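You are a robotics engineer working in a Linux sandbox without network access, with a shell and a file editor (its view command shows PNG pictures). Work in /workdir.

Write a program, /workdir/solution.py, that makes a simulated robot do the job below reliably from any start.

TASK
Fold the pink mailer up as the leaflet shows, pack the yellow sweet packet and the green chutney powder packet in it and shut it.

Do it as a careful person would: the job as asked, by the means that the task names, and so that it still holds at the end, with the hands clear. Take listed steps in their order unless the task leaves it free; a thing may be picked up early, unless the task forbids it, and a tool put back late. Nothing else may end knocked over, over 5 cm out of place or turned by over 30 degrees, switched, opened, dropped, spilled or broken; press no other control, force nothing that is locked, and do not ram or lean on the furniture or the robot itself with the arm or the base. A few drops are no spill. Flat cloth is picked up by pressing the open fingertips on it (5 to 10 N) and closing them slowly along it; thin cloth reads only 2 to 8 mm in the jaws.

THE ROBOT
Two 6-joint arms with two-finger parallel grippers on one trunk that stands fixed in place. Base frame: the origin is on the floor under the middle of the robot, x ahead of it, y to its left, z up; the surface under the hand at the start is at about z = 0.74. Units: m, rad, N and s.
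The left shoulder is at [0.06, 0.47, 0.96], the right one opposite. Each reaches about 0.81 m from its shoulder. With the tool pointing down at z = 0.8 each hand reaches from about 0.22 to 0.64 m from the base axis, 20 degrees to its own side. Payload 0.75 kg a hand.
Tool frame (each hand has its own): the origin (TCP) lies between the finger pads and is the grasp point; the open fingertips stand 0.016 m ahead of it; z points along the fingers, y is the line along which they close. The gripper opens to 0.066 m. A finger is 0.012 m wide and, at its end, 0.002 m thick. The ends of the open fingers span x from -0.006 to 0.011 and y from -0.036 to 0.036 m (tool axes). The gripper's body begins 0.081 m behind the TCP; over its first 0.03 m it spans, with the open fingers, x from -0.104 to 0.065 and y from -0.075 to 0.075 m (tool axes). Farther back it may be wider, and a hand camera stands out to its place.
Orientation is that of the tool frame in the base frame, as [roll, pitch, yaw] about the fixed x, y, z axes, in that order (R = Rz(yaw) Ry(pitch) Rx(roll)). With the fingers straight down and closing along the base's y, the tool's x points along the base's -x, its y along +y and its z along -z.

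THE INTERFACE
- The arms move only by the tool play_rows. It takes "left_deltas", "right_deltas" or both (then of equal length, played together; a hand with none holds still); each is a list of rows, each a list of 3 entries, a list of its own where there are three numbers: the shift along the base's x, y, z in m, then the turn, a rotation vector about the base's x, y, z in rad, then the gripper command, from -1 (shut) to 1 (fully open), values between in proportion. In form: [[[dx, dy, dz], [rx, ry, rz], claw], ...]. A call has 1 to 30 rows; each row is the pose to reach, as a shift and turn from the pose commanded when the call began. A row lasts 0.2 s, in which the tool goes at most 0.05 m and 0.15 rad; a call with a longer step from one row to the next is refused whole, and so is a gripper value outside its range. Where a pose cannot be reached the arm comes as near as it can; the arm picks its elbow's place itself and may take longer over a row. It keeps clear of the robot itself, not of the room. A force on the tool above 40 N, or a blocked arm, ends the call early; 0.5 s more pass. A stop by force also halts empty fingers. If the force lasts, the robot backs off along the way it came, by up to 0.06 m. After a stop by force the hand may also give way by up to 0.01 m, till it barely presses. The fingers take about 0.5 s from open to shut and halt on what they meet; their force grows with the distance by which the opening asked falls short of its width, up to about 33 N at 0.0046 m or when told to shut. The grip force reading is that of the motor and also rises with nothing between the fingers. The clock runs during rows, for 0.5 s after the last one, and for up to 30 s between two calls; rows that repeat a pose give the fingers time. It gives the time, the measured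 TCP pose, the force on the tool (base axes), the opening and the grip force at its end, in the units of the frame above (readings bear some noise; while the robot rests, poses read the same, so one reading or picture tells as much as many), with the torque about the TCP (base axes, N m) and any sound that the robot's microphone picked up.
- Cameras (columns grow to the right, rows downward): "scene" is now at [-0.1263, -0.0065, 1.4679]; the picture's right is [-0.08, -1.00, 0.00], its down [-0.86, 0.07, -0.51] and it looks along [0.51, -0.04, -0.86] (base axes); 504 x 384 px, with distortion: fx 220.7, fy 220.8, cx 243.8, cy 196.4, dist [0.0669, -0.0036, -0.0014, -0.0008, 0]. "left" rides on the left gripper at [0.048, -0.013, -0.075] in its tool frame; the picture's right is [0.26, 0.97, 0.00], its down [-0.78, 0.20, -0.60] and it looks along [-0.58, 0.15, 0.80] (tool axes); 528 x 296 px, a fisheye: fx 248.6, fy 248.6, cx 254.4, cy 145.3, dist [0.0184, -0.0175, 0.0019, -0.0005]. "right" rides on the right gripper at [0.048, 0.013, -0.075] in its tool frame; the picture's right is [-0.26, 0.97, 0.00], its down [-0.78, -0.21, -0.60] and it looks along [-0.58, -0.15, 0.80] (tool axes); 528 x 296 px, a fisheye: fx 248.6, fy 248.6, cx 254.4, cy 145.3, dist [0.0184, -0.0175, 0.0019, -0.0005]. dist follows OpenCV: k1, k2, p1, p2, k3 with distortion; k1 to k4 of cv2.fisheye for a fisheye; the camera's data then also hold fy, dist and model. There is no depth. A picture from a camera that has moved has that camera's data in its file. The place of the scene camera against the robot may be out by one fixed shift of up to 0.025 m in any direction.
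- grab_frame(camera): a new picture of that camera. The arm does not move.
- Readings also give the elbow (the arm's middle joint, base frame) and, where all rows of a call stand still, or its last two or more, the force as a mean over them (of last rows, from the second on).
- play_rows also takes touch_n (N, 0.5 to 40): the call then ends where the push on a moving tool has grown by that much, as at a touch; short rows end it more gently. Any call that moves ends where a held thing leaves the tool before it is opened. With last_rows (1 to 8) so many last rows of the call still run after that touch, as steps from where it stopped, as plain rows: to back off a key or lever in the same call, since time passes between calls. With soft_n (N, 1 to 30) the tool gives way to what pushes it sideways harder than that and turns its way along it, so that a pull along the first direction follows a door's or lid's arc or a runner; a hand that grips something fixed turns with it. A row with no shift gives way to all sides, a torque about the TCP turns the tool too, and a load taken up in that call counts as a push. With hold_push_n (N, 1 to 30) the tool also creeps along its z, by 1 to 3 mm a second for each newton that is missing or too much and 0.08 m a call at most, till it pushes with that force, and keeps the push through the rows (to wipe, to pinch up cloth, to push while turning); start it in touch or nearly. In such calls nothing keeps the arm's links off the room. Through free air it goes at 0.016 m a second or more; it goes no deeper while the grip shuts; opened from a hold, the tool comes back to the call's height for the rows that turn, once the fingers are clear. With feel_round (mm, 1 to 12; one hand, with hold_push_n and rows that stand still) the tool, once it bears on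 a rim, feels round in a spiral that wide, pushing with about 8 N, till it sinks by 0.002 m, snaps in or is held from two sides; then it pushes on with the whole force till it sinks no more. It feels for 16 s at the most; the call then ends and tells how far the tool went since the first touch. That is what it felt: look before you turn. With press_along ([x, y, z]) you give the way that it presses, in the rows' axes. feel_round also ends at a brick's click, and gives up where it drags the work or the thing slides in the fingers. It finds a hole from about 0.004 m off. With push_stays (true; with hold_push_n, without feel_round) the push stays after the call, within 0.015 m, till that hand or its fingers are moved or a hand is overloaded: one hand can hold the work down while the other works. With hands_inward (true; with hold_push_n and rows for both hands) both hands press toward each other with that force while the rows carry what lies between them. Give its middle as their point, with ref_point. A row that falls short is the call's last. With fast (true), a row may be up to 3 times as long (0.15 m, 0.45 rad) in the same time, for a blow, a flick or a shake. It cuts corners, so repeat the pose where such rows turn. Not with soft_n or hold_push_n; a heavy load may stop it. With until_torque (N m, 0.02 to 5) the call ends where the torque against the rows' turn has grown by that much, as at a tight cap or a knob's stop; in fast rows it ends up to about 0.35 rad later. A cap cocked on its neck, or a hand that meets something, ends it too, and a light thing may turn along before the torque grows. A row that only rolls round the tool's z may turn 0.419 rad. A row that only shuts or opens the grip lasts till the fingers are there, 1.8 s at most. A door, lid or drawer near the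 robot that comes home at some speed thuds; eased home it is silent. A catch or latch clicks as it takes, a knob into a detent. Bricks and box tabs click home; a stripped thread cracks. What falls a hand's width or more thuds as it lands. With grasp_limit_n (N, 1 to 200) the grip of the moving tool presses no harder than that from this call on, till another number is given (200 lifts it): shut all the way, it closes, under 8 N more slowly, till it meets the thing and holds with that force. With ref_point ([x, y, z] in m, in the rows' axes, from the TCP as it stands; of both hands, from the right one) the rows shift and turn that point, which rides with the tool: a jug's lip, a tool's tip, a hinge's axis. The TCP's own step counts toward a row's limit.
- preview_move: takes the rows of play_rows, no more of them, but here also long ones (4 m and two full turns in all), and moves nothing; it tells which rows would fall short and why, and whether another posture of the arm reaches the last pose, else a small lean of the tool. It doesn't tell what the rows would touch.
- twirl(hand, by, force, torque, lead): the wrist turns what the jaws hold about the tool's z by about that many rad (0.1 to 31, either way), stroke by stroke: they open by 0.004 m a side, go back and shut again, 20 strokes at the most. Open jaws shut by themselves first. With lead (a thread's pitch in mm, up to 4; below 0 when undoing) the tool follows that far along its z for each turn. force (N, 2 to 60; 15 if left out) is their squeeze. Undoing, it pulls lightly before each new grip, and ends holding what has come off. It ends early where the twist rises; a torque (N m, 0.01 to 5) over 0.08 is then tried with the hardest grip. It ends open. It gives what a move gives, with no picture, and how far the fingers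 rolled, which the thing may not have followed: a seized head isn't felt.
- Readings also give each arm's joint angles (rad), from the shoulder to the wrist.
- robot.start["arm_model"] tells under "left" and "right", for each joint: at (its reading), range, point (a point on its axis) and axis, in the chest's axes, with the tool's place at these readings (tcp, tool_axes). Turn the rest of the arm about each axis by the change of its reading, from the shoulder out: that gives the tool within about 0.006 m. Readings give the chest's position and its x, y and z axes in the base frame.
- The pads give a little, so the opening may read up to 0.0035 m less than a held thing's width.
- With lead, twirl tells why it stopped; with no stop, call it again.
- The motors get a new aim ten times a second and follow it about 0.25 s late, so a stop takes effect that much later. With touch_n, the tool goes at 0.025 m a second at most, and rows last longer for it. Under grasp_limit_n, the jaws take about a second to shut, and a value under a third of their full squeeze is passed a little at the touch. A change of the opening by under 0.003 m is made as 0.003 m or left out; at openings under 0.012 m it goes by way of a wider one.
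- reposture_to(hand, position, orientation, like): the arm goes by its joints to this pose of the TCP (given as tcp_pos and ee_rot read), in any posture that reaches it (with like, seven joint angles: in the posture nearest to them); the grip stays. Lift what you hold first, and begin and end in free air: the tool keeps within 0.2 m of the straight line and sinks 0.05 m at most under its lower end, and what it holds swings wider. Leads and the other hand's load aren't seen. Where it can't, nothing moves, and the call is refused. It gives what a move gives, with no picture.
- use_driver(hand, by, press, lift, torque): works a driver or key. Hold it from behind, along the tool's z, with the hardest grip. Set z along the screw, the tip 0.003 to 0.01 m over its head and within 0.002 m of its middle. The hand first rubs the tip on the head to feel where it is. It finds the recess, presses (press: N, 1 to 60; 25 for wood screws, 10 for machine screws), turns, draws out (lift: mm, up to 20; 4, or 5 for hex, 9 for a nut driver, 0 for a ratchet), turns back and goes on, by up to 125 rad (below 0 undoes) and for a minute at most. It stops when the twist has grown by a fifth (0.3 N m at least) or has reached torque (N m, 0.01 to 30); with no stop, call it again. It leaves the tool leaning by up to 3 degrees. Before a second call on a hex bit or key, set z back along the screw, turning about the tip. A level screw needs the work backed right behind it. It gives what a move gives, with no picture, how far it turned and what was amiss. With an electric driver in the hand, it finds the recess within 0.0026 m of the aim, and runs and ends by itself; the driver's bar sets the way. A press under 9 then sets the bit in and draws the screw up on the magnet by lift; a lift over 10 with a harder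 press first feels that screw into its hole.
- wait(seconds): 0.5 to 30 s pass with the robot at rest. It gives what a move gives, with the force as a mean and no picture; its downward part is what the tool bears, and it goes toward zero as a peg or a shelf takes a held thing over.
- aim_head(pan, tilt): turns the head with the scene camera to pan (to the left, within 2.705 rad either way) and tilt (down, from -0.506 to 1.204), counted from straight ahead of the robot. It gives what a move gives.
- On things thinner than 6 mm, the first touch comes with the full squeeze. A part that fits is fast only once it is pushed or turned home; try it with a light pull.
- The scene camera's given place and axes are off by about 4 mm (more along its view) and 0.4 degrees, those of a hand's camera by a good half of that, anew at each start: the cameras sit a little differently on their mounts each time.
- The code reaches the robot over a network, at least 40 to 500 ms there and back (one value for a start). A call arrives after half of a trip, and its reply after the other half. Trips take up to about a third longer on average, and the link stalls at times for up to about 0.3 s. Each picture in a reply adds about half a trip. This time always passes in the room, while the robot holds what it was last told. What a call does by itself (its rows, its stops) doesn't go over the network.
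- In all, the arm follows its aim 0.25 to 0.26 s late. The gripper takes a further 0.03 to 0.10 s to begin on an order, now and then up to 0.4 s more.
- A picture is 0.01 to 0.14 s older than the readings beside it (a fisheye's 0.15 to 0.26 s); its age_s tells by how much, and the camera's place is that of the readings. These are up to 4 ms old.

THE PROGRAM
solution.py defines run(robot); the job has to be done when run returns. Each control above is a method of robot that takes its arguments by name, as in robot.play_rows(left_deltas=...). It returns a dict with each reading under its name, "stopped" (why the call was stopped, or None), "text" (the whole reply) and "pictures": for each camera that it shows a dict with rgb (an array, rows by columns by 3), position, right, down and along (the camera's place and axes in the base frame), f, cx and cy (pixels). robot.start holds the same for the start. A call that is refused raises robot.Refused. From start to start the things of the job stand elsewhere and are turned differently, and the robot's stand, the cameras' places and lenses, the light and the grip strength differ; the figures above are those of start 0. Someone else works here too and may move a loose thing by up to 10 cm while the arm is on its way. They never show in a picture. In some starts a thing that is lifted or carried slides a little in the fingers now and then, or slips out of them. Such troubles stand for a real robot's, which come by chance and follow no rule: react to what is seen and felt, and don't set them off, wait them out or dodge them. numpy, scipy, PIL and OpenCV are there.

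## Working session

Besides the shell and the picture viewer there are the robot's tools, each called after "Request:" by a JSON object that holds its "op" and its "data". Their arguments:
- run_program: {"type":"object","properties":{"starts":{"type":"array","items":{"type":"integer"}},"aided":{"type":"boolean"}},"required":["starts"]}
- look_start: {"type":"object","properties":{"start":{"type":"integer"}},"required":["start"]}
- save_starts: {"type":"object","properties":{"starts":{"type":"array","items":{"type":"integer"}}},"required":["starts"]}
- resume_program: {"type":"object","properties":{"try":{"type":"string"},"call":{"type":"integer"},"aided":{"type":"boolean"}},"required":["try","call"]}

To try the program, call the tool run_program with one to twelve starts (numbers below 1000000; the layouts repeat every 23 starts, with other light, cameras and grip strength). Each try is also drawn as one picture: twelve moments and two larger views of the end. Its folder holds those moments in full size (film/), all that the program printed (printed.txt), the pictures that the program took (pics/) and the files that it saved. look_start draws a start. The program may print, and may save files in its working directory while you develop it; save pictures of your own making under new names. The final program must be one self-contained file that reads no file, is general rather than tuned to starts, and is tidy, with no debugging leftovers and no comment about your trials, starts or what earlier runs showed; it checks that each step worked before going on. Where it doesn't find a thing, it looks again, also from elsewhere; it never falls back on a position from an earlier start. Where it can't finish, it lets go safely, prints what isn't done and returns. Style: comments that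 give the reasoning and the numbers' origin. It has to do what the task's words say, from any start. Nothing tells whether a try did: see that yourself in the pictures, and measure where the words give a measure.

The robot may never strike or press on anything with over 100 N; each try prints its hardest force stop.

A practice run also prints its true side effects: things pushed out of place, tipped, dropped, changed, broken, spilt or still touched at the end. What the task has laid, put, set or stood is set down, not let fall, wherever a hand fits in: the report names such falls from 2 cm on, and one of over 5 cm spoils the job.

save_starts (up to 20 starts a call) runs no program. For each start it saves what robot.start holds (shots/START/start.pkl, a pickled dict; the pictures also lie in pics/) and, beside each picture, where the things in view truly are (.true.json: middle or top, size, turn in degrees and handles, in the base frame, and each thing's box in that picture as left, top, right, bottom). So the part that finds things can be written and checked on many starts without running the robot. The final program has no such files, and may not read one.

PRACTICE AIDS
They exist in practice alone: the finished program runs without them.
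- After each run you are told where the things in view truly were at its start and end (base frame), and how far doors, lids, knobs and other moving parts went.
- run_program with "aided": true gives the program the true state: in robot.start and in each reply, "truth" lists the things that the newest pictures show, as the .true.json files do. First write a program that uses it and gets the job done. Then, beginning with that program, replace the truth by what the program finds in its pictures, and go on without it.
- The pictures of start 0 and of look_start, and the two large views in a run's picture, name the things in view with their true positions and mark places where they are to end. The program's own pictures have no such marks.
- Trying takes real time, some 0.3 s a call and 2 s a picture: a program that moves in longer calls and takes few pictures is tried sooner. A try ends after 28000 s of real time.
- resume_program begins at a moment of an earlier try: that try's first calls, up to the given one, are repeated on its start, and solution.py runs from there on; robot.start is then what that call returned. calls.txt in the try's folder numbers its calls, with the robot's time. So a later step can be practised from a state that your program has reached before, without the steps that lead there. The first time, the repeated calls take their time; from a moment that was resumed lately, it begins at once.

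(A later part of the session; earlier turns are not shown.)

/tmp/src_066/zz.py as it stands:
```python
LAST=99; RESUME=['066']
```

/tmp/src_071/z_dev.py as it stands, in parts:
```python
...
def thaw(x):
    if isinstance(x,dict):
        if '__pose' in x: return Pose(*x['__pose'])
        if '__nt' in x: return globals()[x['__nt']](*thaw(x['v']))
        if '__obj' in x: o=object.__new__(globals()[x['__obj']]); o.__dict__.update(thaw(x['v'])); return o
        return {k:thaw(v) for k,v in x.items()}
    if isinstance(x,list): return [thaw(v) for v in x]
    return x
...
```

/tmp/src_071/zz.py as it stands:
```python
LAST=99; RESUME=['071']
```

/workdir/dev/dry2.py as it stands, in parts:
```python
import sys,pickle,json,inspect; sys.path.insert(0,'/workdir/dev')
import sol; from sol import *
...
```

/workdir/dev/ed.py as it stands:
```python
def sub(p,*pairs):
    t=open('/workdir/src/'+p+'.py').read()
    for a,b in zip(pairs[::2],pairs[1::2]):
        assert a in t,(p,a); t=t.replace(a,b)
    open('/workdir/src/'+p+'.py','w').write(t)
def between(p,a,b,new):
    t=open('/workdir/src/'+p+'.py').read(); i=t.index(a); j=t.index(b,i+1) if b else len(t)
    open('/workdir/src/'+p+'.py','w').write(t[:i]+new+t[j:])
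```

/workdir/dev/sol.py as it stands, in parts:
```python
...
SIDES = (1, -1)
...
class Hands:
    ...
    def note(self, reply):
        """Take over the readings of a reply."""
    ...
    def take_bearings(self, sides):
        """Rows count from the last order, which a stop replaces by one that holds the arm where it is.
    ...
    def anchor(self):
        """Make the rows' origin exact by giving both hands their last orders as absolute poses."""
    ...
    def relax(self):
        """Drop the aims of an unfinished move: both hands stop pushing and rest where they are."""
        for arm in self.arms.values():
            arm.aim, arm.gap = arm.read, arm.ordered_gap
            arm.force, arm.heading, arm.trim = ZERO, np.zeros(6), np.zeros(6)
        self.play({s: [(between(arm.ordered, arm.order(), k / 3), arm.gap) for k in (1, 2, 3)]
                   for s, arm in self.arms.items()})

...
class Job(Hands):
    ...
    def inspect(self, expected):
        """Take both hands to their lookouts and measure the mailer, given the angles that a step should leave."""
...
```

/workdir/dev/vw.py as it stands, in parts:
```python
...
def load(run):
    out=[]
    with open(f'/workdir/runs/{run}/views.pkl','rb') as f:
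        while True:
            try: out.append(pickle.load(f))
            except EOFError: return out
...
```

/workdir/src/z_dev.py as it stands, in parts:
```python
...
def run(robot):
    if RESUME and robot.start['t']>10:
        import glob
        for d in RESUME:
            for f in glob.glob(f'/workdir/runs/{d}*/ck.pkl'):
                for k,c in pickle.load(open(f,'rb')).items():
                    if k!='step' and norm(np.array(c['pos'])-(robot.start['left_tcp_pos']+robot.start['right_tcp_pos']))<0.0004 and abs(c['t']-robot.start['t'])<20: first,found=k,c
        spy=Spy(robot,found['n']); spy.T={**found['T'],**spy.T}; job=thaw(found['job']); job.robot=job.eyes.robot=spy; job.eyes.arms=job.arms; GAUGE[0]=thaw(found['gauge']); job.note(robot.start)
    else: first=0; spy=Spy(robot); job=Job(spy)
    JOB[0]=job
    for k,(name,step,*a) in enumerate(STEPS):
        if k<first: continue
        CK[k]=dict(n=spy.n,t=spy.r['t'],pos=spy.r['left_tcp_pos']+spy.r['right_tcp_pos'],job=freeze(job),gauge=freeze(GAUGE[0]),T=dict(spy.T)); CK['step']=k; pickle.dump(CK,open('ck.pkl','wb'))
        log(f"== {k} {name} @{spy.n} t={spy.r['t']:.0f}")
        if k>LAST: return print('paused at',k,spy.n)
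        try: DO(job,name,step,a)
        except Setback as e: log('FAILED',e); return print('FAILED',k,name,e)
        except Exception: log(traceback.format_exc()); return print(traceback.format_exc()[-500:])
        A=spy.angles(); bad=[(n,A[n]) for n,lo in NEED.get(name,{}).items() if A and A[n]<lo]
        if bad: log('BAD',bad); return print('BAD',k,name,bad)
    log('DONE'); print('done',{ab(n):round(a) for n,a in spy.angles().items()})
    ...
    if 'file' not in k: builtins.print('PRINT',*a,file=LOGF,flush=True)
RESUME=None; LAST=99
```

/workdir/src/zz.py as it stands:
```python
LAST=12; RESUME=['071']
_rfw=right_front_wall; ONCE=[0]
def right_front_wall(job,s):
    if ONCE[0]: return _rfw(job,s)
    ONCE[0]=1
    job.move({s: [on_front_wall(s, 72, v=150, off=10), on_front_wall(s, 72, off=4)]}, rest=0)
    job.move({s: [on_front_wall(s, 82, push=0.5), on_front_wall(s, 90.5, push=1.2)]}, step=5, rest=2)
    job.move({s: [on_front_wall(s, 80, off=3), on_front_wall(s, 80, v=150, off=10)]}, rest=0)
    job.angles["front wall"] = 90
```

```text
truly, at the start (base frame, m): pink mailer middle [0.318, 0.007, 0.741], turned -122.0 degrees; yellow sweet packet middle [0.423, 0.277, 0.751], turned 49.0 degrees; pink mailer inside top [0.321, 0.005, 0.743], turned -122.0 degrees; green chutney powder packet middle [0.418, -0.259, 0.749], turned 66.0 degrees; pink mailer left front ear middle [0.304, 0.148, 0.741], turned to -0.0 degrees (shut 90.0, open 0.0); pink mailer left outer wall middle [0.383, 0.111, 0.741], turned to -0.0 degrees (shut 90.0, open 0.0); pink mailer left wall top middle [0.401, 0.141, 0.741], turned to 0.0 degrees (shut 90.0, open 0.0); pink mailer left inner wall middle [0.419, 0.17, 0.741], turned to 0.0 degrees (shut 90.0, open 0.0); pink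 mailer front wall middle [0.244, 0.053, 0.741], turned to 0.0 degrees (shut 90.0, open 0.0); pink mailer left back ear middle [0.451, 0.057, 0.741], turned to 0.0 degrees (shut 90.0, open 0.0); pink mailer right back ear middle [0.332, -0.134, 0.741], turned to 0.0 degrees (shut 90.0, open 0.0); pink mailer right outer wall middle [0.253, -0.097, 0.741], turned to -0.0 degrees (shut 90.0, open 0.0); pink mailer right wall top middle [0.235, -0.127, 0.741], turned to 0.0 degrees (shut 90.0, open 0.0); pink mailer right lid wing middle [0.412, -0.172, 0.741], turned to 0.0 degrees (shut 90.0, open 0.0); pink mailer back wall middle [0.393, -0.039, 0.741], turned to -0.0 degrees (shut 90.0, open 0.0); pink mailer right inner wall middle [0.217, -0.156, 0.741], turned to 0.0 degrees (shut 90.0, open 0.0)
truly, at the end (base frame, m): pink mailer right wall top middle [0.384, -0.091, 0.805], turned to 88.8 degrees (shut 90.0, open 0.0); pink mailer left wall top middle [0.382, 0.084, 0.804], turned to 90.5 degrees (shut 90.0, open 0.0); pink mailer right outer wall middle [0.384, -0.094, 0.773], turned to 89.6 degrees (shut 90.0, open 0.0); pink mailer left outer wall middle [0.382, 0.088, 0.773], turned to 89.6 degrees (shut 90.0, open 0.0); pink mailer right inner wall middle [0.384, -0.087, 0.774], turned to 90.6 degrees (shut 90.0, open 0.0); pink mailer left inner wall middle [0.382, 0.081, 0.773], turned to 88.8 degrees (shut 90.0, open 0.0); pink mailer lid middle [0.383, -0.003, 0.802], turned to 91.2 degrees (shut 90.0, open 0.0); pink mailer front wall middle [0.326, -0.004, 0.773], turned to 89.2 degrees (shut 90.0, open 0.0); leaflet middle [0.702, 0.035, 0.873], turned -90.0 degrees
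truly, parts that move: pink mailer left front ear turns from 90 (shut) to 0 (open) degrees: -0 at the start, -57.9 to 151.8 on the way, 89.5 at the end; pink mailer left outer wall turns from 90 (shut) to 0 (open) degrees: -0 at the start, -0.1 to 90.5 on the way, 89.6 at the end; pink mailer left wall top turns from 90 (shut) to 0 (open) degrees: 0 at the start, -0.2 to 98.2 on the way, 90.5 at the end; pink mailer left inner wall turns from 90 (shut) to 0 (open) degrees: 0 at the start, 0 to 106.8 on the way, 88.8 at the end; pink mailer front wall turns from 90 (shut) to 0 (open) degrees: 0 at the start, 0 to 154.9 on the way, 89.2 at the end; pink mailer left back ear turns from 90 (shut) to 0 (open) degrees: 0 at the start, -52.2 to 151.7 on the way, 89.5 at the end; pink mailer right back ear turns from 90 (shut) to 0 (open) degrees: 0 at the start, -53.7 to 150.5 on the way, 89.5 at the end; pink mailer right outer wall turns from 90 (shut) to 0 (open) degrees: -0 at the start, -0.1 to 90.5 on the way, 89.6 at the end
Trying to make room: the yellow packet has moved.
The mailer is folded, packed and shut.

start 72: the program ran to its end; ended at 962 s after 426 calls; force stops 3, the hardest at 46 N; side effects: sweet box right side is still touched; sweet box right inner is still touched; sweet box left side is still touched; sweet box left roll is still touched; sweet box left inner is still touched; picture: runs/074_start72/film.png
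truly, at the start (base frame, m): pink mailer middle [0.334, -0.015, 0.741], turned -90.0 degrees; yellow sweet packet middle [0.421, 0.313, 0.751], turned 158.0 degrees; pink mailer inside top [0.338, -0.015, 0.743], turned -90.0 degrees; green chutney powder packet middle [0.551, -0.204, 0.749], turned -39.0 degrees; pink mailer right wall top middle [0.334, -0.172, 0.741], turned to 0.0 degrees (shut 90.0, open 0.0); pink mailer right inner wall middle [0.334, -0.206, 0.741], turned to 0.0 degrees (shut 90.0, open 0.0); pink mailer right outer wall middle [0.334, -0.137, 0.741], turned to -0.0 degrees (shut 90.0, open 0.0); pink mailer right back ear middle [0.421, -0.127, 0.741], turned to 0.0 degrees (shut 90.0, open 0.0); pink mailer right front ear middle [0.248, -0.127, 0.741], turned to -0.0 degrees (shut 90.0, open 0.0); pink mailer right lid wing middle [0.509, -0.118, 0.741], turned to 0.0 degrees (shut 90.0, open 0.0); pink mailer back wall middle [0.423, -0.015, 0.741], turned to -0.0 degrees (shut 90.0, open 0.0); pink mailer left wall top middle [0.334, 0.143, 0.741], turned to 0.0 degrees (shut 90.0, open 0.0); pink mailer left inner wall middle [0.334, 0.177, 0.741], turned to 0.0 degrees (shut 90.0, open 0.0); pink mailer left outer wall middle [0.334, 0.108, 0.741], turned to -0.0 degrees (shut 90.0, open 0.0); pink mailer front wall middle [0.247, -0.015, 0.741], turned to 0.0 degrees (shut 90.0, open 0.0); pink mailer lid middle [0.509, -0.015, 0.741], turned to -0.0 degrees (shut 90.0, open 0.0)
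truly, at the end (base frame, m): pink mailer middle [0.472, -0.106, 0.741], turned -103.0 degrees; pink mailer inside top [0.476, -0.107, 0.743], turned -103.0 degrees; green chutney powder packet middle [0.588, -0.267, 0.749], turned 0.0 degrees; pink mailer right outer wall middle [0.452, -0.195, 0.773], turned to 89.6 degrees (shut 90.0, open 0.0); pink mailer right inner wall middle [0.453, -0.189, 0.773], turned to 89.7 degrees (shut 90.0, open 0.0); pink mailer left wall top middle [0.498, 0.0, 0.805], turned to 2.8 degrees (shut 90.0, open 0.0); pink mailer left inner wall middle [0.491, -0.029, 0.802], turned to 115.0 degrees (shut 90.0, open 0.0); pink mailer right front ear middle [0.422, -0.185, 0.771], turned to 89.5 degrees (shut 90.0, open 0.0); pink mailer right back ear middle [0.482, -0.199, 0.771], turned to 89.5 degrees (shut 90.0, open 0.0); pink mailer right wall top middle [0.452, -0.192, 0.804], turned to 90.8 degrees (shut 90.0, open 0.0); pink mailer left outer wall middle [0.495, -0.01, 0.772], turned to 73.9 degrees (shut 90.0, open 0.0); pink mailer left back ear middle [0.522, -0.03, 0.771], turned to 92.5 degrees (shut 90.0, open 0.0); pink mailer left lid wing middle [0.545, -0.018, 0.86], turned to 8.6 degrees (shut 90.0, open 0.0); pink mailer front wall middle [0.418, -0.094, 0.773], turned to 91.2 degrees (shut 90.0, open 0.0); pink mailer back wall middle [0.527, -0.119, 0.773], turned to 91.2 degrees (shut 90.0, open 0.0); pink mailer right lid wing middle [0.501, -0.219, 0.86], turned to 0.1 degrees (shut 90.0, open 0.0)
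truly, parts that move: pink mailer right wall top turns from 90 (shut) to 0 (open) degrees: 0 at the start, 0 to 99.4 on the way, 90.8 at the end; pink mailer right inner wall turns from 90 (shut) to 0 (open) degrees: 0 at the start, 0 to 105.4 on the way, 89.7 at the end; pink mailer right outer wall turns from 90 (shut) to 0 (open) degrees: -0 at the start, -0.1 to 90.5 on the way, 89.6 at the end; pink mailer right back ear turns from 90 (shut) to 0 (open) degrees: 0 at the start, -52.7 to 153 on the way, 89.5 at the end; pink mailer right front ear turns from 90 (shut) to 0 (open) degrees: -0 at the start, -60.1 to 155 on the way, 89.5 at the end; pink mailer right lid wing turns from 90 (shut) to 0 (open) degrees: 0 at the start, 0 to 0.1 on the way, 0.1 at the end; pink mailer back wall turns from 90 (shut) to 0 (open) degrees: -0 at the start, -0 to 154.4 on the way, 91.2 at the end; pink mailer left wall top turns from 90 (shut) to 0 (open) degrees: 0 at the start, -21.1 to 84.9 on the way, 2.8 at the end
Trying to roll the sides in: the tabs have missed their slots.
Trying to roll the sides in: stopped in row 23 (left hand): the force on the tool passed its limit at 40 N (the readings are from after the stop); the commanded pose is now the measured one.
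Trying to roll the sides in: an inner wall is caught.
Trying to roll the sides in: stopped in row 12 (left hand): the force on the tool passed its limit at 46 N (the readings are from after the stop); the commanded pose is now the measured one.
Trying to roll the sides in: stopped in row 12 (left hand): the force on the tool passed its limit at 43 N (the readings are from after the stop); the commanded pose is now the measured one.
Trying to roll the sides in: the yellow packet has not come down.
Not done: roll the sides in, pack the left packet, pack the right packet, bend the flap, shut the lid.

start 73: the program ran to its end; ended at 917 s after 438 calls; force stops 0; side effects: none; picture: runs/074_start73/film.png
truly, at the start (base frame, m): pink mailer middle [0.338, -0.066, 0.741], turned -79.0 degrees; yellow sweet packet middle [0.48, 0.184, 0.751], turned 83.0 degrees; pink mailer inside top [0.342, -0.065, 0.743], turned -79.0 degrees; green chutney powder packet middle [0.526, -0.288, 0.749], turned 75.0 degrees; pink mailer right inner wall middle [0.373, -0.254, 0.741], turned to 0.0 degrees (shut 90.0, open 0.0); pink mailer right wall top middle [0.367, -0.22, 0.741], turned to 0.0 degrees (shut 90.0, open 0.0); pink mailer right outer wall middle [0.36, -0.186, 0.741], turned to -0.0 degrees (shut 90.0, open 0.0); pink mailer right back ear middle [0.444, -0.16, 0.741], turned to 0.0 degrees (shut 90.0, open 0.0); pink mailer left outer wall middle [0.315, 0.055, 0.741], turned to -0.0 degrees (shut 90.0, open 0.0); pink mailer left wall top middle [0.309, 0.089, 0.741], turned to 0.0 degrees (shut 90.0, open 0.0); pink mailer left front ear middle [0.232, 0.029, 0.741], turned to -0.0 degrees (shut 90.0, open 0.0); pink mailer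 left inner wall middle [0.303, 0.123, 0.741], turned to 0.0 degrees (shut 90.0, open 0.0); pink mailer left back ear middle [0.402, 0.061, 0.741], turned to 0.0 degrees (shut 90.0, open 0.0); pink mailer right lid wing middle [0.529, -0.135, 0.741], turned to 0.0 degrees (shut 90.0, open 0.0); pink mailer right front ear middle [0.273, -0.192, 0.741], turned to -0.0 degrees (shut 90.0, open 0.0); pink mailer front wall middle [0.252, -0.082, 0.741], turned to 0.0 degrees (shut 90.0, open 0.0)
truly, at the end (base frame, m): pink mailer left wall top middle [0.391, 0.09, 0.805], turned to 89.5 degrees (shut 90.0, open 0.0); pink mailer right wall top middle [0.392, -0.085, 0.805], turned to 89.6 degrees (shut 90.0, open 0.0); pink mailer left outer wall middle [0.391, 0.093, 0.773], turned to 89.6 degrees (shut 90.0, open 0.0); pink mailer right outer wall middle [0.392, -0.089, 0.773], turned to 89.6 degrees (shut 90.0, open 0.0); pink mailer left inner wall middle [0.391, 0.086, 0.774], turned to 89.9 degrees (shut 90.0, open 0.0); pink mailer right inner wall middle [0.392, -0.082, 0.774], turned to 89.8 degrees (shut 90.0, open 0.0); pink mailer lid middle [0.392, 0.002, 0.802], turned to 91.2 degrees (shut 90.0, open 0.0); pink mailer front wall middle [0.335, 0.002, 0.773], turned to 89.2 degrees (shut 90.0, open 0.0); leaflet middle [0.765, 0.007, 0.873], turned -90.0 degrees
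truly, parts that move: pink mailer right inner wall turns from 90 (shut) to 0 (open) degrees: 0 at the start, 0 to 107.5 on the way, 89.8 at the end; pink mailer right wall top turns from 90 (shut) to 0 (open) degrees: 0 at the start, 0 to 99.3 on the way, 89.6 at the end; pink mailer right outer wall turns from 90 (shut) to 0 (open) degrees: -0 at the start, -0.1 to 90.5 on the way, 89.6 at the end; pink mailer right back ear turns from 90 (shut) to 0 (open) degrees: 0 at the start, -53.7 to 148.7 on the way, 89.5 at the end; pink mailer left outer wall turns from 90 (shut) to 0 (open) degrees: -0 at the start, -0 to 90.5 on the way, 89.6 at the end; pink mailer left wall top turns from 90 (shut) to 0 (open) degrees: 0 at the start, 0 to 98.1 on the way, 89.5 at the end; pink mailer left front ear turns from 90 (shut) to 0 (open) degrees: -0 at the start, -47.1 to 153.2 on the way, 89.5 at the end; pink mailer left inner wall turns from 90 (shut) to 0 (open) degrees: 0 at the start, 0 to 106.3 on the way, 89.9 at the end
The mailer is folded, packed and shut.

start 74: the program ran to its end; ended at 1171 s after 451 calls; force stops 0; side effects: none; picture: runs/074_start74/film.png
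truly, at the start (base frame, m): pink mailer middle [0.316, 0.008, 0.741], turned -90.0 degrees; yellow sweet packet middle [0.488, 0.173, 0.751], turned 1.0 degrees; pink mailer inside top [0.32, 0.008, 0.743], turned -90.0 degrees; green chutney powder packet middle [0.511, -0.198, 0.749], turned 23.0 degrees; pink mailer left outer wall middle [0.316, 0.131, 0.741], turned to -0.0 degrees (shut 90.0, open 0.0); pink mailer left wall top middle [0.316, 0.166, 0.741], turned to 0.0 degrees (shut 90.0, open 0.0); pink mailer left inner wall middle [0.316, 0.2, 0.741], turned to 0.0 degrees (shut 90.0, open 0.0); pink mailer left back ear middle [0.403, 0.121, 0.741], turned to 0.0 degrees (shut 90.0, open 0.0); pink mailer left front ear middle [0.23, 0.121, 0.741], turned to -0.0 degrees (shut 90.0, open 0.0); pink mailer right wall top middle [0.316, -0.149, 0.741], turned to 0.0 degrees (shut 90.0, open 0.0); pink mailer right inner wall middle [0.316, -0.183, 0.741], turned to 0.0 degrees (shut 90.0, open 0.0); pink mailer right outer wall middle [0.316, -0.114, 0.741], turned to -0.0 degrees (shut 90.0, open 0.0); pink mailer right back ear middle [0.403, -0.104, 0.741], turned to 0.0 degrees (shut 90.0, open 0.0); pink mailer right front ear middle [0.229, -0.104, 0.741], turned to -0.0 degrees (shut 90.0, open 0.0); pink mailer back wall middle [0.404, 0.008, 0.741], turned to -0.0 degrees (shut 90.0, open 0.0); pink mailer front wall middle [0.228, 0.008, 0.741], turned to 0.0 degrees (shut 90.0, open 0.0)
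truly, at the end (base frame, m): pink mailer left wall top middle [0.38, 0.083, 0.805], turned to 89.3 degrees (shut 90.0, open 0.0); pink mailer right wall top middle [0.384, -0.093, 0.805], turned to 88.2 degrees (shut 90.0, open 0.0); pink mailer left outer wall middle [0.38, 0.086, 0.773], turned to 89.6 degrees (shut 90.0, open 0.0); pink mailer right outer wall middle [0.384, -0.096, 0.773], turned to 89.6 degrees (shut 90.0, open 0.0); pink mailer left inner wall middle [0.38, 0.079, 0.774], turned to 90.1 degrees (shut 90.0, open 0.0); pink mailer right inner wall middle [0.384, -0.089, 0.774], turned to 91.2 degrees (shut 90.0, open 0.0); pink mailer lid middle [0.382, -0.005, 0.802], turned to 91.2 degrees (shut 90.0, open 0.0); pink mailer front wall middle [0.325, -0.006, 0.773], turned to 89.2 degrees (shut 90.0, open 0.0); leaflet middle [0.747, -0.065, 0.873], turned -97.0 degrees
truly, parts that move: pink mailer left outer wall turns from 90 (shut) to 0 (open) degrees: -0 at the start, -0 to 90.4 on the way, 89.6 at the end; pink mailer left wall top turns from 90 (shut) to 0 (open) degrees: 0 at the start, -0.1 to 97.3 on the way, 89.3 at the end; pink mailer left inner wall turns from 90 (shut) to 0 (open) degrees: 0 at the start, 0 to 106.7 on the way, 90.1 at the end; pink mailer left back ear turns from 90 (shut) to 0 (open) degrees: 0 at the start, -52.1 to 153.2 on the way, 89.5 at the end; pink mailer left front ear turns from 90 (shut) to 0 (open) degrees: -0 at the start, -56.5 to 153 on the way, 89.5 at the end; pink mailer right wall top turns from 90 (shut) to 0 (open) degrees: 0 at the start, 0 to 99.2 on the way, 88.2 at the end; pink mailer right inner wall turns from 90 (shut) to 0 (open) degrees: 0 at the start, 0 to 108.6 on the way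, 91.2 at the end; pink mailer right outer wall turns from 90 (shut) to 0 (open) degrees: -0 at the start, -0.1 to 90.6 on the way, 89.6 at the end
Trying to make room: the green packet has moved.
The mailer is folded, packed and shut.

start 75: the program ran to its end; ended at 1000 s after 488 calls; force stops 0; side effects: none; picture: runs/074_start75/film.png
truly, at the start (base frame, m): pink mailer middle [0.294, -0.01, 0.741], turned -118.0 degrees; yellow sweet packet middle [0.522, 0.22, 0.751], turned -86.0 degrees; pink mailer inside top [0.297, -0.012, 0.743], turned -118.0 degrees; green chutney powder packet middle [0.32, -0.263, 0.749], turned -11.0 degrees; pink mailer right lid wing middle [0.401, -0.182, 0.741], turned to 0.0 degrees (shut 90.0, open 0.0); pink mailer right back ear middle [0.318, -0.15, 0.741], turned to 0.0 degrees (shut 90.0, open 0.0); pink mailer left front ear middle [0.269, 0.129, 0.741], turned to -0.0 degrees (shut 90.0, open 0.0); pink mailer left outer wall middle [0.35, 0.098, 0.741], turned to -0.0 degrees (shut 90.0, open 0.0); pink mailer left wall top middle [0.366, 0.129, 0.741], turned to 0.0 degrees (shut 90.0, open 0.0); pink mailer front wall middle [0.216, 0.03, 0.741], turned to 0.0 degrees (shut 90.0, open 0.0); pink mailer right wall top middle [0.221, -0.15, 0.741], turned to 0.0 degrees (shut 90.0, open 0.0); pink mailer left inner wall middle [0.382, 0.159, 0.741], turned to 0.0 degrees (shut 90.0, open 0.0); pink mailer right inner wall middle [0.205, -0.18, 0.741], turned to 0.0 degrees (shut 90.0, open 0.0); pink mailer right outer wall middle [0.237, -0.119, 0.741], turned to -0.0 degrees (shut 90.0, open 0.0); pink mailer lid middle [0.448, -0.091, 0.741], turned to -0.0 degrees (shut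 90.0, open 0.0); pink mailer back wall middle [0.372, -0.051, 0.741], turned to -0.0 degrees (shut 90.0, open 0.0)
truly, at the end (base frame, m): pink mailer left wall top middle [0.39, 0.088, 0.804], turned to 90.5 degrees (shut 90.0, open 0.0); pink mailer right wall top middle [0.392, -0.087, 0.805], turned to 90.0 degrees (shut 90.0, open 0.0); pink mailer left outer wall middle [0.39, 0.092, 0.773], turned to 89.6 degrees (shut 90.0, open 0.0); pink mailer right outer wall middle [0.392, -0.09, 0.773], turned to 89.6 degrees (shut 90.0, open 0.0); pink mailer left inner wall middle [0.39, 0.085, 0.773], turned to 88.8 degrees (shut 90.0, open 0.0); pink mailer right inner wall middle [0.392, -0.083, 0.774], turned to 89.3 degrees (shut 90.0, open 0.0); pink mailer lid middle [0.391, 0.001, 0.802], turned to 91.5 degrees (shut 90.0, open 0.0); pink mailer front wall middle [0.334, 0.0, 0.773], turned to 89.4 degrees (shut 90.0, open 0.0); leaflet middle [0.708, -0.018, 0.873], turned -91.0 degrees
truly, parts that move: pink mailer right lid wing turns from 90 (shut) to 0 (open) degrees: 0 at the start, -0.6 to 92.3 on the way, 89 at the end; pink mailer right back ear turns from 90 (shut) to 0 (open) degrees: 0 at the start, -54.2 to 147.5 on the way, 89.5 at the end; pink mailer left front ear turns from 90 (shut) to 0 (open) degrees: -0 at the start, -50.8 to 154.1 on the way, 89.5 at the end; pink mailer left outer wall turns from 90 (shut) to 0 (open) degrees: -0 at the start, -0.1 to 90.5 on the way, 89.6 at the end; pink mailer left wall top turns from 90 (shut) to 0 (open) degrees: 0 at the start, -0.1 to 98.2 on the way, 90.5 at the end; pink mailer front wall turns from 90 (shut) to 0 (open) degrees: 0 at the start, 0 to 153.2 on the way, 89.4 at the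 end; pink mailer right wall top turns from 90 (shut) to 0 (open) degrees: 0 at the start, 0 to 99.5 on the way, 90 at the end; pink mailer left inner wall turns from 90 (shut) to 0 (open) degrees: 0 at the start, 0 to 106.8 on the way, 88.8 at the end
Trying to make room: the green packet has moved.
The mailer is folded, packed and shut.

start 76: the program ran to its end; ended at 1079 s after 462 calls; force stops 0; side effects: none; picture: runs/074_start76/film.png
truly, at the start (base frame, m): pink mailer middle [0.377, -0.113, 0.741], turned -96.0 degrees; yellow sweet packet middle [0.333, 0.194, 0.751], turned 15.0 degrees; pink mailer inside top [0.381, -0.114, 0.743], turned -96.0 degrees; green chutney powder packet middle [0.47, -0.327, 0.749], turned -63.0 degrees; pink mailer left inner wall middle [0.396, 0.077, 0.741], turned to 0.0 degrees (shut 90.0, open 0.0); pink mailer left wall top middle [0.393, 0.043, 0.741], turned to 0.0 degrees (shut 90.0, open 0.0); pink mailer left outer wall middle [0.389, 0.009, 0.741], turned to -0.0 degrees (shut 90.0, open 0.0); pink mailer left front ear middle [0.302, 0.007, 0.741], turned to -0.0 degrees (shut 90.0, open 0.0); pink mailer left back ear middle [0.475, -0.01, 0.741], turned to 0.0 degrees (shut 90.0, open 0.0); pink mailer right wall top middle [0.362, -0.27, 0.741], turned to 0.0 degrees (shut 90.0, open 0.0); pink mailer right outer wall middle [0.366, -0.235, 0.741], turned to -0.0 degrees (shut 90.0, open 0.0); pink mailer right inner wall middle [0.359, -0.304, 0.741], turned to 0.0 degrees (shut 90.0, open 0.0); pink mailer right back ear middle [0.453, -0.234, 0.741], turned to 0.0 degrees (shut 90.0, open 0.0); pink mailer right front ear middle [0.28, -0.217, 0.741], turned to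 -0.0 degrees (shut 90.0, open 0.0); pink mailer front wall middle [0.29, -0.105, 0.741], turned to 0.0 degrees (shut 90.0, open 0.0); pink mailer back wall middle [0.465, -0.122, 0.741], turned to -0.0 degrees (shut 90.0, open 0.0)
truly, at the end (base frame, m): pink mailer right wall top middle [0.394, -0.097, 0.804], turned to 90.6 degrees (shut 90.0, open 0.0); pink mailer left wall top middle [0.394, 0.078, 0.805], turned to 89.7 degrees (shut 90.0, open 0.0); pink mailer right outer wall middle [0.394, -0.1, 0.773], turned to 89.6 degrees (shut 90.0, open 0.0); pink mailer left outer wall middle [0.394, 0.082, 0.773], turned to 89.6 degrees (shut 90.0, open 0.0); pink mailer right inner wall middle [0.394, -0.093, 0.773], turned to 88.8 degrees (shut 90.0, open 0.0); pink mailer left inner wall middle [0.394, 0.075, 0.774], turned to 89.7 degrees (shut 90.0, open 0.0); pink mailer lid middle [0.394, -0.009, 0.802], turned to 91.2 degrees (shut 90.0, open 0.0); pink mailer front wall middle [0.337, -0.009, 0.773], turned to 89.2 degrees (shut 90.0, open 0.0); leaflet middle [0.81, -0.1, 0.873], turned -89.0 degrees
truly, parts that move: pink mailer left inner wall turns from 90 (shut) to 0 (open) degrees: 0 at the start, 0 to 107.1 on the way, 89.7 at the end; pink mailer left wall top turns from 90 (shut) to 0 (open) degrees: 0 at the start, 0 to 98.2 on the way, 89.7 at the end; pink mailer left outer wall turns from 90 (shut) to 0 (open) degrees: -0 at the start, -0 to 90.4 on the way, 89.6 at the end; pink mailer left front ear turns from 90 (shut) to 0 (open) degrees: -0 at the start, -56.1 to 152.8 on the way, 89.5 at the end; pink mailer left back ear turns from 90 (shut) to 0 (open) degrees: 0 at the start, -52.3 to 152 on the way, 89.5 at the end; pink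 mailer right wall top turns from 90 (shut) to 0 (open) degrees: 0 at the start, 0 to 99.5 on the way, 90.6 at the end; pink mailer right outer wall turns from 90 (shut) to 0 (open) degrees: -0 at the start, -0.1 to 90.6 on the way, 89.6 at the end; pink mailer right inner wall turns from 90 (shut) to 0 (open) degrees: 0 at the start, 0 to 107.6 on the way, 88.8 at the end
Trying to make room: the green packet has moved.
The mailer is folded, packed and shut.
```

View /workdir/runs/074_start76/film.png

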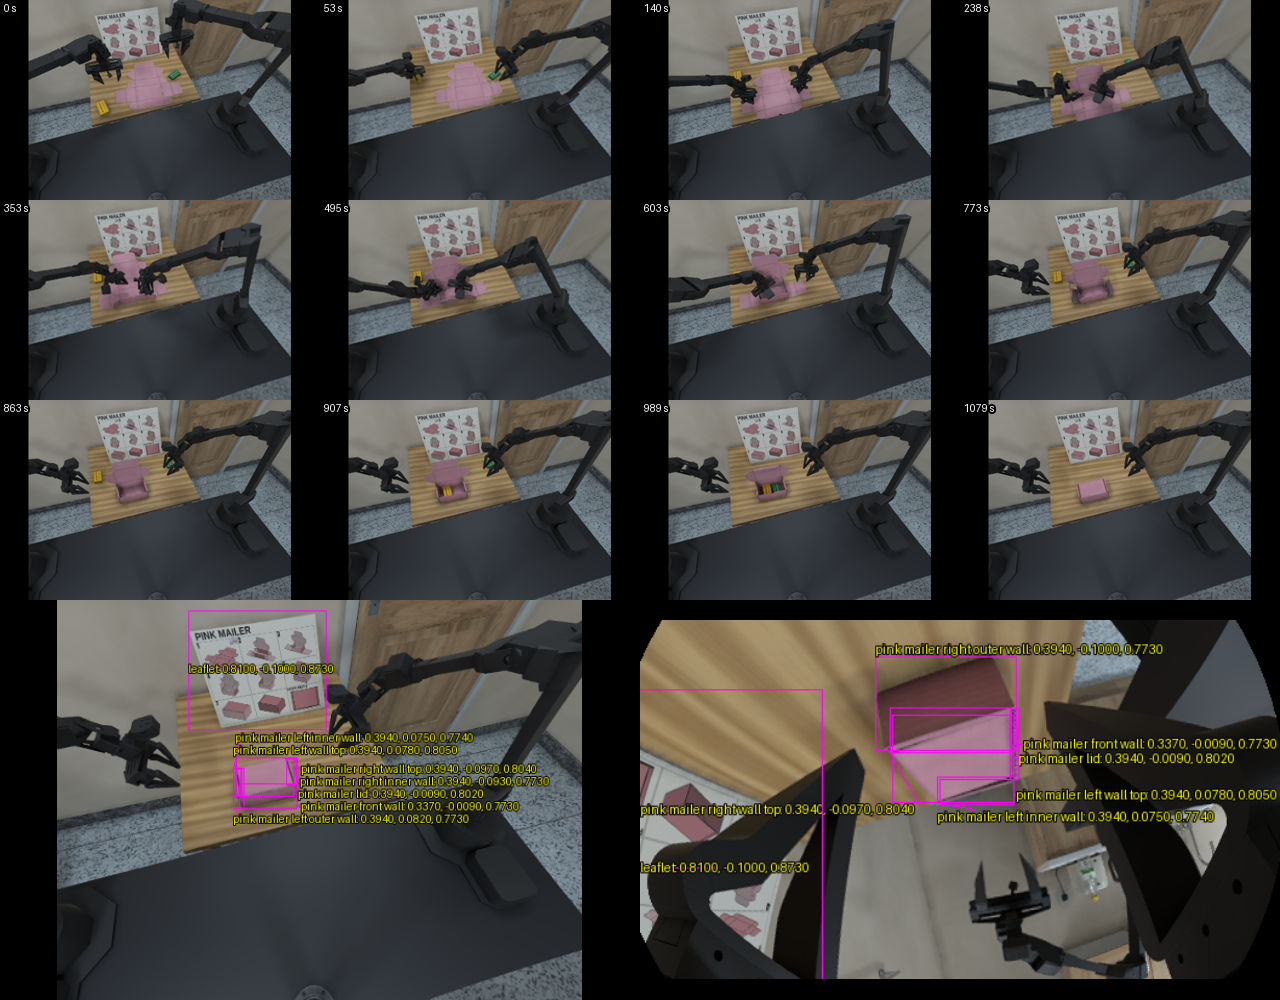

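View /workdir/runs/074_start72/film.png

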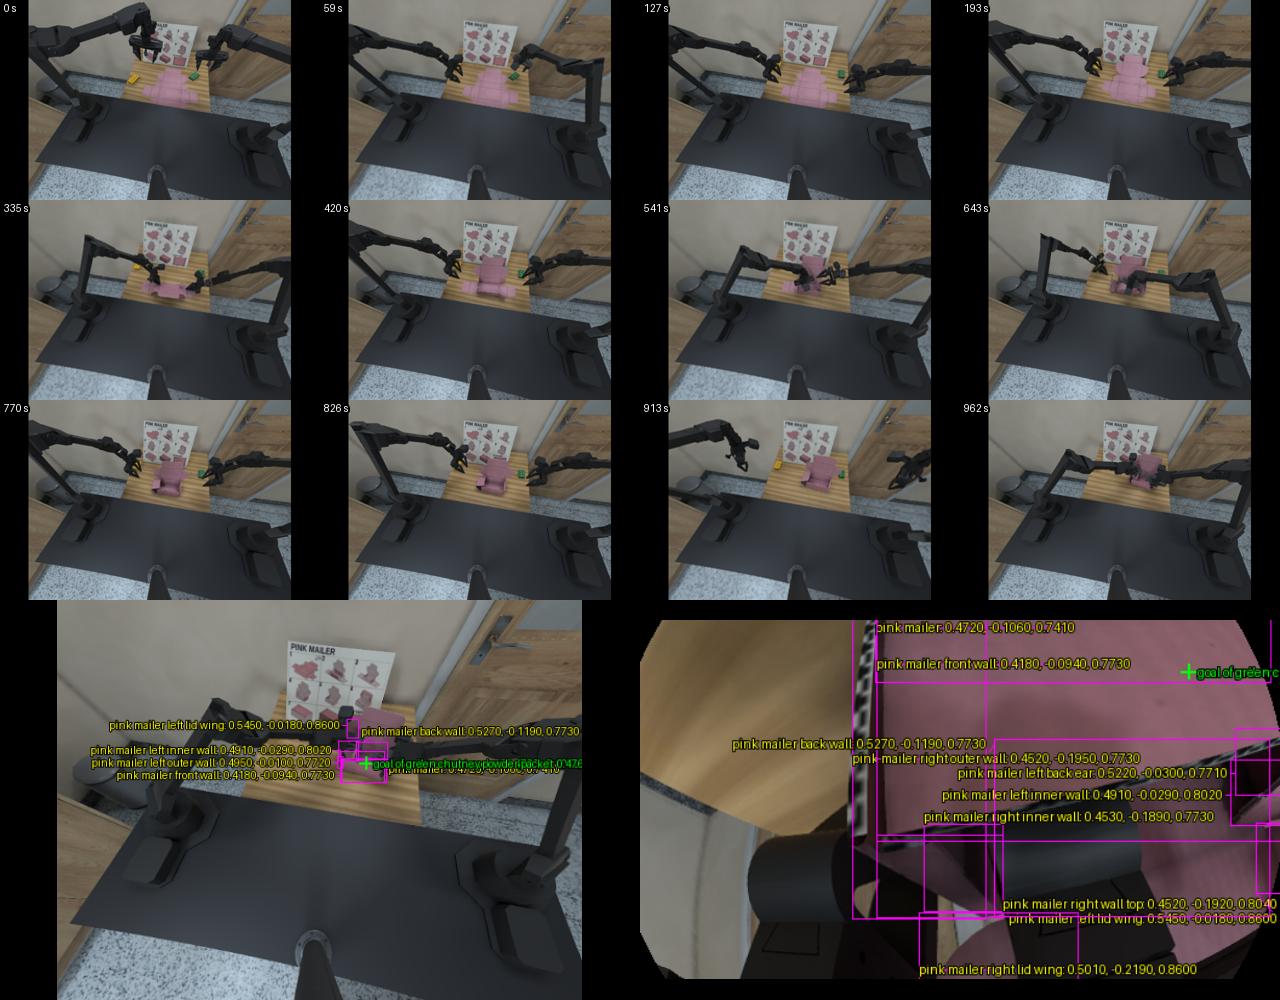

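```bash
cd /workdir && cp solution.py /tmp/solution_074.py && cp -r src /tmp/src_074; sed -n 280,345p runs/074_start72/calls.txt | cut -c1-150
```

```text
280 609.6 s play_rows
281 611.2 s play_rows
282 615.3 s play_rows
283 617.0 s play_rows
284 625.6 s wait
285 628.3 s play_rows
286 630.0 s play_rows
287 633.2 s play_rows
288 634.4 s wait
289 634.5 s grab_frame
290 634.7 s grab_frame
291 634.9 s grab_frame
292 639.0 s play_rows
293 640.7 s play_rows
294 643.1 s play_rows
295 643.3 s grab_frame
296 645.4 s play_rows
297 647.4 s play_rows
298 648.5 s play_rows
299 649.5 s play_rows
300 650.6 s play_rows
301 651.6 s play_rows
302 655.1 s play_rows
303 659.3 s play_rows
304 661.6 s play_rows
305 662.7 s wait
306 662.9 s grab_frame
307 663.1 s grab_frame
308 663.3 s grab_frame
309 668.8 s play_rows
310 670.6 s play_rows
311 674.8 s play_rows
312 677.0 s play_rows
313 681.6 s wait
314 686.9 s play_rows
315 693.6 s wait
316 695.8 s play_rows
317 697.3 s play_rows
318 700.7 s play_rows
319 702.6 s play_rows
320 703.8 s play_rows
321 705.7 s play_rows
322 709.1 s play_rows
323 711.0 s play_rows
324 712.2 s play_rows
325 714.1 s play_rows
326 717.6 s play_rows
327 719.4 s play_rows
328 720.9 s play_rows
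329 724.4 s play_rows
330 726.2 s play_rows
331 727.5 s play_rows
332 729.5 s play_rows
333 733.0 s play_rows
334 734.8 s play_rows
335 736.1 s play_rows
336 738.1 s play_rows
337 741.6 s play_rows
338 743.4 s play_rows
339 744.7 s play_rows
340 750.6 s play_rows
341 752.7 s play_rows
342 756.0 s play_rows
343 757.1 s wait
344 757.3 s grab_frame
345 757.5 s grab_frame
```

```bash
cd /workdir && echo "LAST=13; RESUME=None; TRIES=2" > src/zz.py && ./mk2 z_dev zz
```

```text
(no output)
```

Request:
{"op": "run_program", "data": {"starts": [72,67], "aided": true}}

```text
start 72: the program ran to its end; ended at 789 s after 368 calls; force stops 0; side effects: none; picture: runs/075_start72/film.png
truly, at the start (base frame, m): pink mailer middle [0.334, -0.015, 0.741], turned -90.0 degrees; yellow sweet packet middle [0.421, 0.313, 0.751], turned 158.0 degrees; pink mailer inside top [0.338, -0.015, 0.743], turned -90.0 degrees; green chutney powder packet middle [0.551, -0.204, 0.749], turned -39.0 degrees; pink mailer right wall top middle [0.334, -0.172, 0.741], turned to 0.0 degrees (shut 90.0, open 0.0); pink mailer right inner wall middle [0.334, -0.206, 0.741], turned to 0.0 degrees (shut 90.0, open 0.0); pink mailer right outer wall middle [0.334, -0.137, 0.741], turned to -0.0 degrees (shut 90.0, open 0.0); pink mailer right back ear middle [0.421, -0.127, 0.741], turned to 0.0 degrees (shut 90.0, open 0.0); pink mailer right front ear middle [0.248, -0.127, 0.741], turned to -0.0 degrees (shut 90.0, open 0.0); pink mailer right lid wing middle [0.509, -0.118, 0.741], turned to 0.0 degrees (shut 90.0, open 0.0); pink mailer back wall middle [0.423, -0.015, 0.741], turned to -0.0 degrees (shut 90.0, open 0.0); pink mailer left wall top middle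 [0.334, 0.143, 0.741], turned to 0.0 degrees (shut 90.0, open 0.0); pink mailer left inner wall middle [0.334, 0.177, 0.741], turned to 0.0 degrees (shut 90.0, open 0.0); pink mailer left outer wall middle [0.334, 0.108, 0.741], turned to -0.0 degrees (shut 90.0, open 0.0); pink mailer front wall middle [0.247, -0.015, 0.741], turned to 0.0 degrees (shut 90.0, open 0.0); pink mailer lid middle [0.509, -0.015, 0.741], turned to -0.0 degrees (shut 90.0, open 0.0)
truly, at the end (base frame, m): pink mailer middle [0.393, 0.001, 0.741], turned -89.0 degrees; yellow sweet packet middle [0.4, 0.032, 0.754], turned -179.0 degrees; pink mailer inside top [0.397, 0.001, 0.743], turned -89.0 degrees; green chutney powder packet middle [0.589, -0.267, 0.749], turned 0.0 degrees; pink mailer left lid wing middle [0.446, 0.105, 0.86], turned to 7.6 degrees (shut 90.0, open 0.0); pink mailer right lid wing middle [0.452, -0.101, 0.86], turned to 0.1 degrees (shut 90.0, open 0.0); pink mailer left wall top middle [0.392, 0.089, 0.805], turned to 89.3 degrees (shut 90.0, open 0.0); pink mailer right wall top middle [0.394, -0.086, 0.805], turned to 89.4 degrees (shut 90.0, open 0.0); pink mailer left outer wall middle [0.392, 0.092, 0.773], turned to 89.6 degrees (shut 90.0, open 0.0); pink mailer right outer wall middle [0.394, -0.09, 0.773], turned to 89.6 degrees (shut 90.0, open 0.0); pink mailer left front ear middle [0.36, 0.089, 0.772], turned to 89.5 degrees (shut 90.0, open 0.0); pink mailer left inner wall middle [0.392, 0.085, 0.774], turned to 90.0 degrees (shut 90.0, open 0.0); pink mailer right front ear middle [0.362, -0.087, 0.772], turned to 89.5 degrees (shut 90.0, open 0.0); pink mailer right inner wall middle [0.394, -0.083, 0.774], turned to 89.9 degrees (shut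 90.0, open 0.0); pink mailer tuck flap middle [0.451, 0.002, 0.942], turned to 0.0 degrees (shut 90.0, open 0.0); pink mailer lid middle [0.451, 0.002, 0.859], turned to 0.3 degrees (shut 90.0, open 0.0)
truly, parts that move: pink mailer right wall top turns from 90 (shut) to 0 (open) degrees: 0 at the start, -0.1 to 98.2 on the way, 89.4 at the end; pink mailer right inner wall turns from 90 (shut) to 0 (open) degrees: 0 at the start, 0 to 106 on the way, 89.9 at the end; pink mailer right outer wall turns from 90 (shut) to 0 (open) degrees: -0 at the start, -0.1 to 90.5 on the way, 89.6 at the end; pink mailer right back ear turns from 90 (shut) to 0 (open) degrees: 0 at the start, -53.4 to 150.3 on the way, 89.5 at the end; pink mailer right front ear turns from 90 (shut) to 0 (open) degrees: -0 at the start, -59.7 to 155.6 on the way, 89.5 at the end; pink mailer right lid wing turns from 90 (shut) to 0 (open) degrees: 0 at the start, 0 to 0.1 on the way, 0.1 at the end; pink mailer back wall turns from 90 (shut) to 0 (open) degrees: -0 at the start, -0 to 154.6 on the way, 89.3 at the end; pink mailer left wall top turns from 90 (shut) to 0 (open) degrees: 0 at the start, -0.1 to 98.1 on the way, 89.3 at the end
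paused at 14 368

start 67: the program ran to its end; ended at 895 s after 397 calls; force stops 0; side effects: none; picture: runs/075_start67/film.png
truly, at the start (base frame, m): pink mailer middle [0.316, -0.042, 0.741], turned -107.0 degrees; yellow sweet packet middle [0.407, 0.278, 0.751], turned 99.0 degrees; pink mailer inside top [0.32, -0.043, 0.743], turned -107.0 degrees; green chutney powder packet middle [0.38, -0.278, 0.749], turned -154.0 degrees; pink mailer left inner wall middle [0.371, 0.142, 0.741], turned to 0.0 degrees (shut 90.0, open 0.0); pink mailer left wall top middle [0.361, 0.109, 0.741], turned to 0.0 degrees (shut 90.0, open 0.0); pink mailer left outer wall middle [0.351, 0.075, 0.741], turned to -0.0 degrees (shut 90.0, open 0.0); pink mailer left front ear middle [0.266, 0.091, 0.741], turned to -0.0 degrees (shut 90.0, open 0.0); pink mailer right outer wall middle [0.281, -0.159, 0.741], turned to -0.0 degrees (shut 90.0, open 0.0); pink mailer right back ear middle [0.367, -0.174, 0.741], turned to 0.0 degrees (shut 90.0, open 0.0); pink mailer right wall top middle [0.271, -0.193, 0.741], turned to 0.0 degrees (shut 90.0, open 0.0); pink mailer right inner wall middle [0.261, -0.225, 0.741], turned to 0.0 degrees (shut 90.0, open 0.0); pink mailer back wall middle [0.401, -0.067, 0.741], turned to -0.0 degrees (shut 90.0, open 0.0); pink mailer left back ear middle [0.432, 0.041, 0.741], turned to 0.0 degrees (shut 90.0, open 0.0); pink mailer right front ear middle [0.201, -0.125, 0.741], turned to -0.0 degrees (shut 90.0, open 0.0); pink mailer right lid wing middle [0.454, -0.19, 0.741], turned to 0.0 degrees (shut 90.0, open 0.0)
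truly, at the end (base frame, m): pink mailer middle [0.396, 0.006, 0.741], turned -91.0 degrees; yellow sweet packet middle [0.403, 0.037, 0.754], turned 0.0 degrees; pink mailer inside top [0.4, 0.006, 0.743], turned -91.0 degrees; green chutney powder packet middle [0.593, -0.304, 0.749], turned 0.0 degrees; pink mailer left lid wing middle [0.45, 0.108, 0.86], turned to 10.6 degrees (shut 90.0, open 0.0); pink mailer right lid wing middle [0.453, -0.098, 0.86], turned to 0.1 degrees (shut 90.0, open 0.0); pink mailer left wall top middle [0.397, 0.093, 0.804], turned to 91.0 degrees (shut 90.0, open 0.0); pink mailer right wall top middle [0.395, -0.082, 0.805], turned to 89.1 degrees (shut 90.0, open 0.0); pink mailer left outer wall middle [0.397, 0.097, 0.773], turned to 89.6 degrees (shut 90.0, open 0.0); pink mailer right outer wall middle [0.395, -0.085, 0.773], turned to 89.6 degrees (shut 90.0, open 0.0); pink mailer left front ear middle [0.365, 0.094, 0.772], turned to 89.5 degrees (shut 90.0, open 0.0); pink mailer left inner wall middle [0.396, 0.09, 0.773], turned to 88.4 degrees (shut 90.0, open 0.0); pink mailer right front ear middle [0.363, -0.082, 0.772], turned to 89.5 degrees (shut 90.0, open 0.0); pink mailer right inner wall middle [0.395, -0.078, 0.774], turned to 90.2 degrees (shut 90.0, open 0.0); pink mailer tuck flap middle [0.455, 0.005, 0.942], turned to 0.0 degrees (shut 90.0, open 0.0); pink mailer lid middle [0.454, 0.005, 0.859], turned to -0.1 degrees (shut 90.0, open 0.0)
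truly, parts that move: pink mailer left inner wall turns from 90 (shut) to 0 (open) degrees: 0 at the start, 0 to 107.3 on the way, 88.4 at the end; pink mailer left wall top turns from 90 (shut) to 0 (open) degrees: 0 at the start, -0.4 to 98.2 on the way, 91 at the end; pink mailer left outer wall turns from 90 (shut) to 0 (open) degrees: -0 at the start, -0.1 to 90.5 on the way, 89.6 at the end; pink mailer left front ear turns from 90 (shut) to 0 (open) degrees: -0 at the start, -53.6 to 152.9 on the way, 89.5 at the end; pink mailer right outer wall turns from 90 (shut) to 0 (open) degrees: -0 at the start, -0.1 to 90.5 on the way, 89.6 at the end; pink mailer right back ear turns from 90 (shut) to 0 (open) degrees: 0 at the start, -53.9 to 150.3 on the way, 89.5 at the end; pink mailer right wall top turns from 90 (shut) to 0 (open) degrees: 0 at the start, 0 to 98.3 on the way, 89.1 at the end; pink mailer right inner wall turns from 90 (shut) to 0 (open) degrees: 0 at the start, 0 to 108.5 on the way, 90.2 at the end
paused at 14 397
```

```bash
cd /workdir && sed -n 236,280p runs/074_start72/calls.txt | awk '{printf "%s:%s:%s ", $1,$2,substr($4,1,1)}'; echo; grep "^== " runs/075_start72/log.txt | tr '\n' ' '; cat > /tmp/e.py <<'EOF'
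import sys; sys.path.insert(0,'/workdir/dev')
from ed import *
sub('z_dev','''    if RESUME and robot.start['t']>10:
''','''    if GRAFT:
        d,first,n=GRAFT; found=pickle.load(open(f'/workdir/runs/{d}/ck.pkl','rb'))[first]
        spy=Spy(robot,n); spy.T={**found['T'],**spy.T}; job=thaw(found['job']); job.robot=job.eyes.robot=spy; job.eyes.arms=job.arms; GAUGE[0]=thaw(found['gauge']); JOB[0]=job
        job.note(robot.start); job.take_bearings(SIDES); job.anchor(); job.relax(); job.inspect({})
    elif RESUME and robot.start['t']>10:
''','RESUME=None; LAST=99','RESUME=None; LAST=99; GRAFT=None')
EOF
python3 /tmp/e.py; echo "LAST=12; GRAFT=('075_start72',11,279); TRIES=2" > src/zz.py && ./mk2 z_dev zz
```

```text
236:500.0:w 237:500.1:g 238:500.4:g 239:500.6:g 240:505.4:p 241:507.1:p 242:509.5:p 243:509.7:g 244:511.0:p 245:512.8:p 246:514.7:p 247:519.8:p 248:521.3:p 249:524.6:p 250:526.3:p 251:530.8:p 252:541.4:w 253:543.9:p 254:548.0:p 255:551.2:p 256:552.4:w 257:552.5:g 258:552.7:g 259:552.9:g 260:557.6:p 261:559.4:p 262:561.8:p 263:562.0:g 264:563.2:p 265:565.0:p 266:566.9:p 267:572.0:p 268:573.5:p 269:577.2:p 270:578.8:p 271:583.3:p 272:593.9:w 273:596.4:p 274:600.3:p 275:603.5:p 276:604.7:w 277:604.8:g 278:605.0:g 279:605.3:g 280:609.6:p 
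== 0 find the things @3 t=3 == 1 make room @21 t=27 == 2 square the blank up @47 t=80 == 3 lift the lid @86 t=129 == 4 move the blank into reach @109 t=180 == 5 fold the front wall @120 t=194 == 6 fold the back wall @158 t=286 == 7 fold the left ears @181 t=344 == 8 fold the right ears @208 t=421 == 9 raise the right side @238 t=501 == 10 raise the left side @258 t=554 == 11 crease the sides @278 t=606 == 12 roll the sides in @290 t=636 == 13 pack the left packet @342 t=749 == 14 pack the right packet @368 t=788 
```

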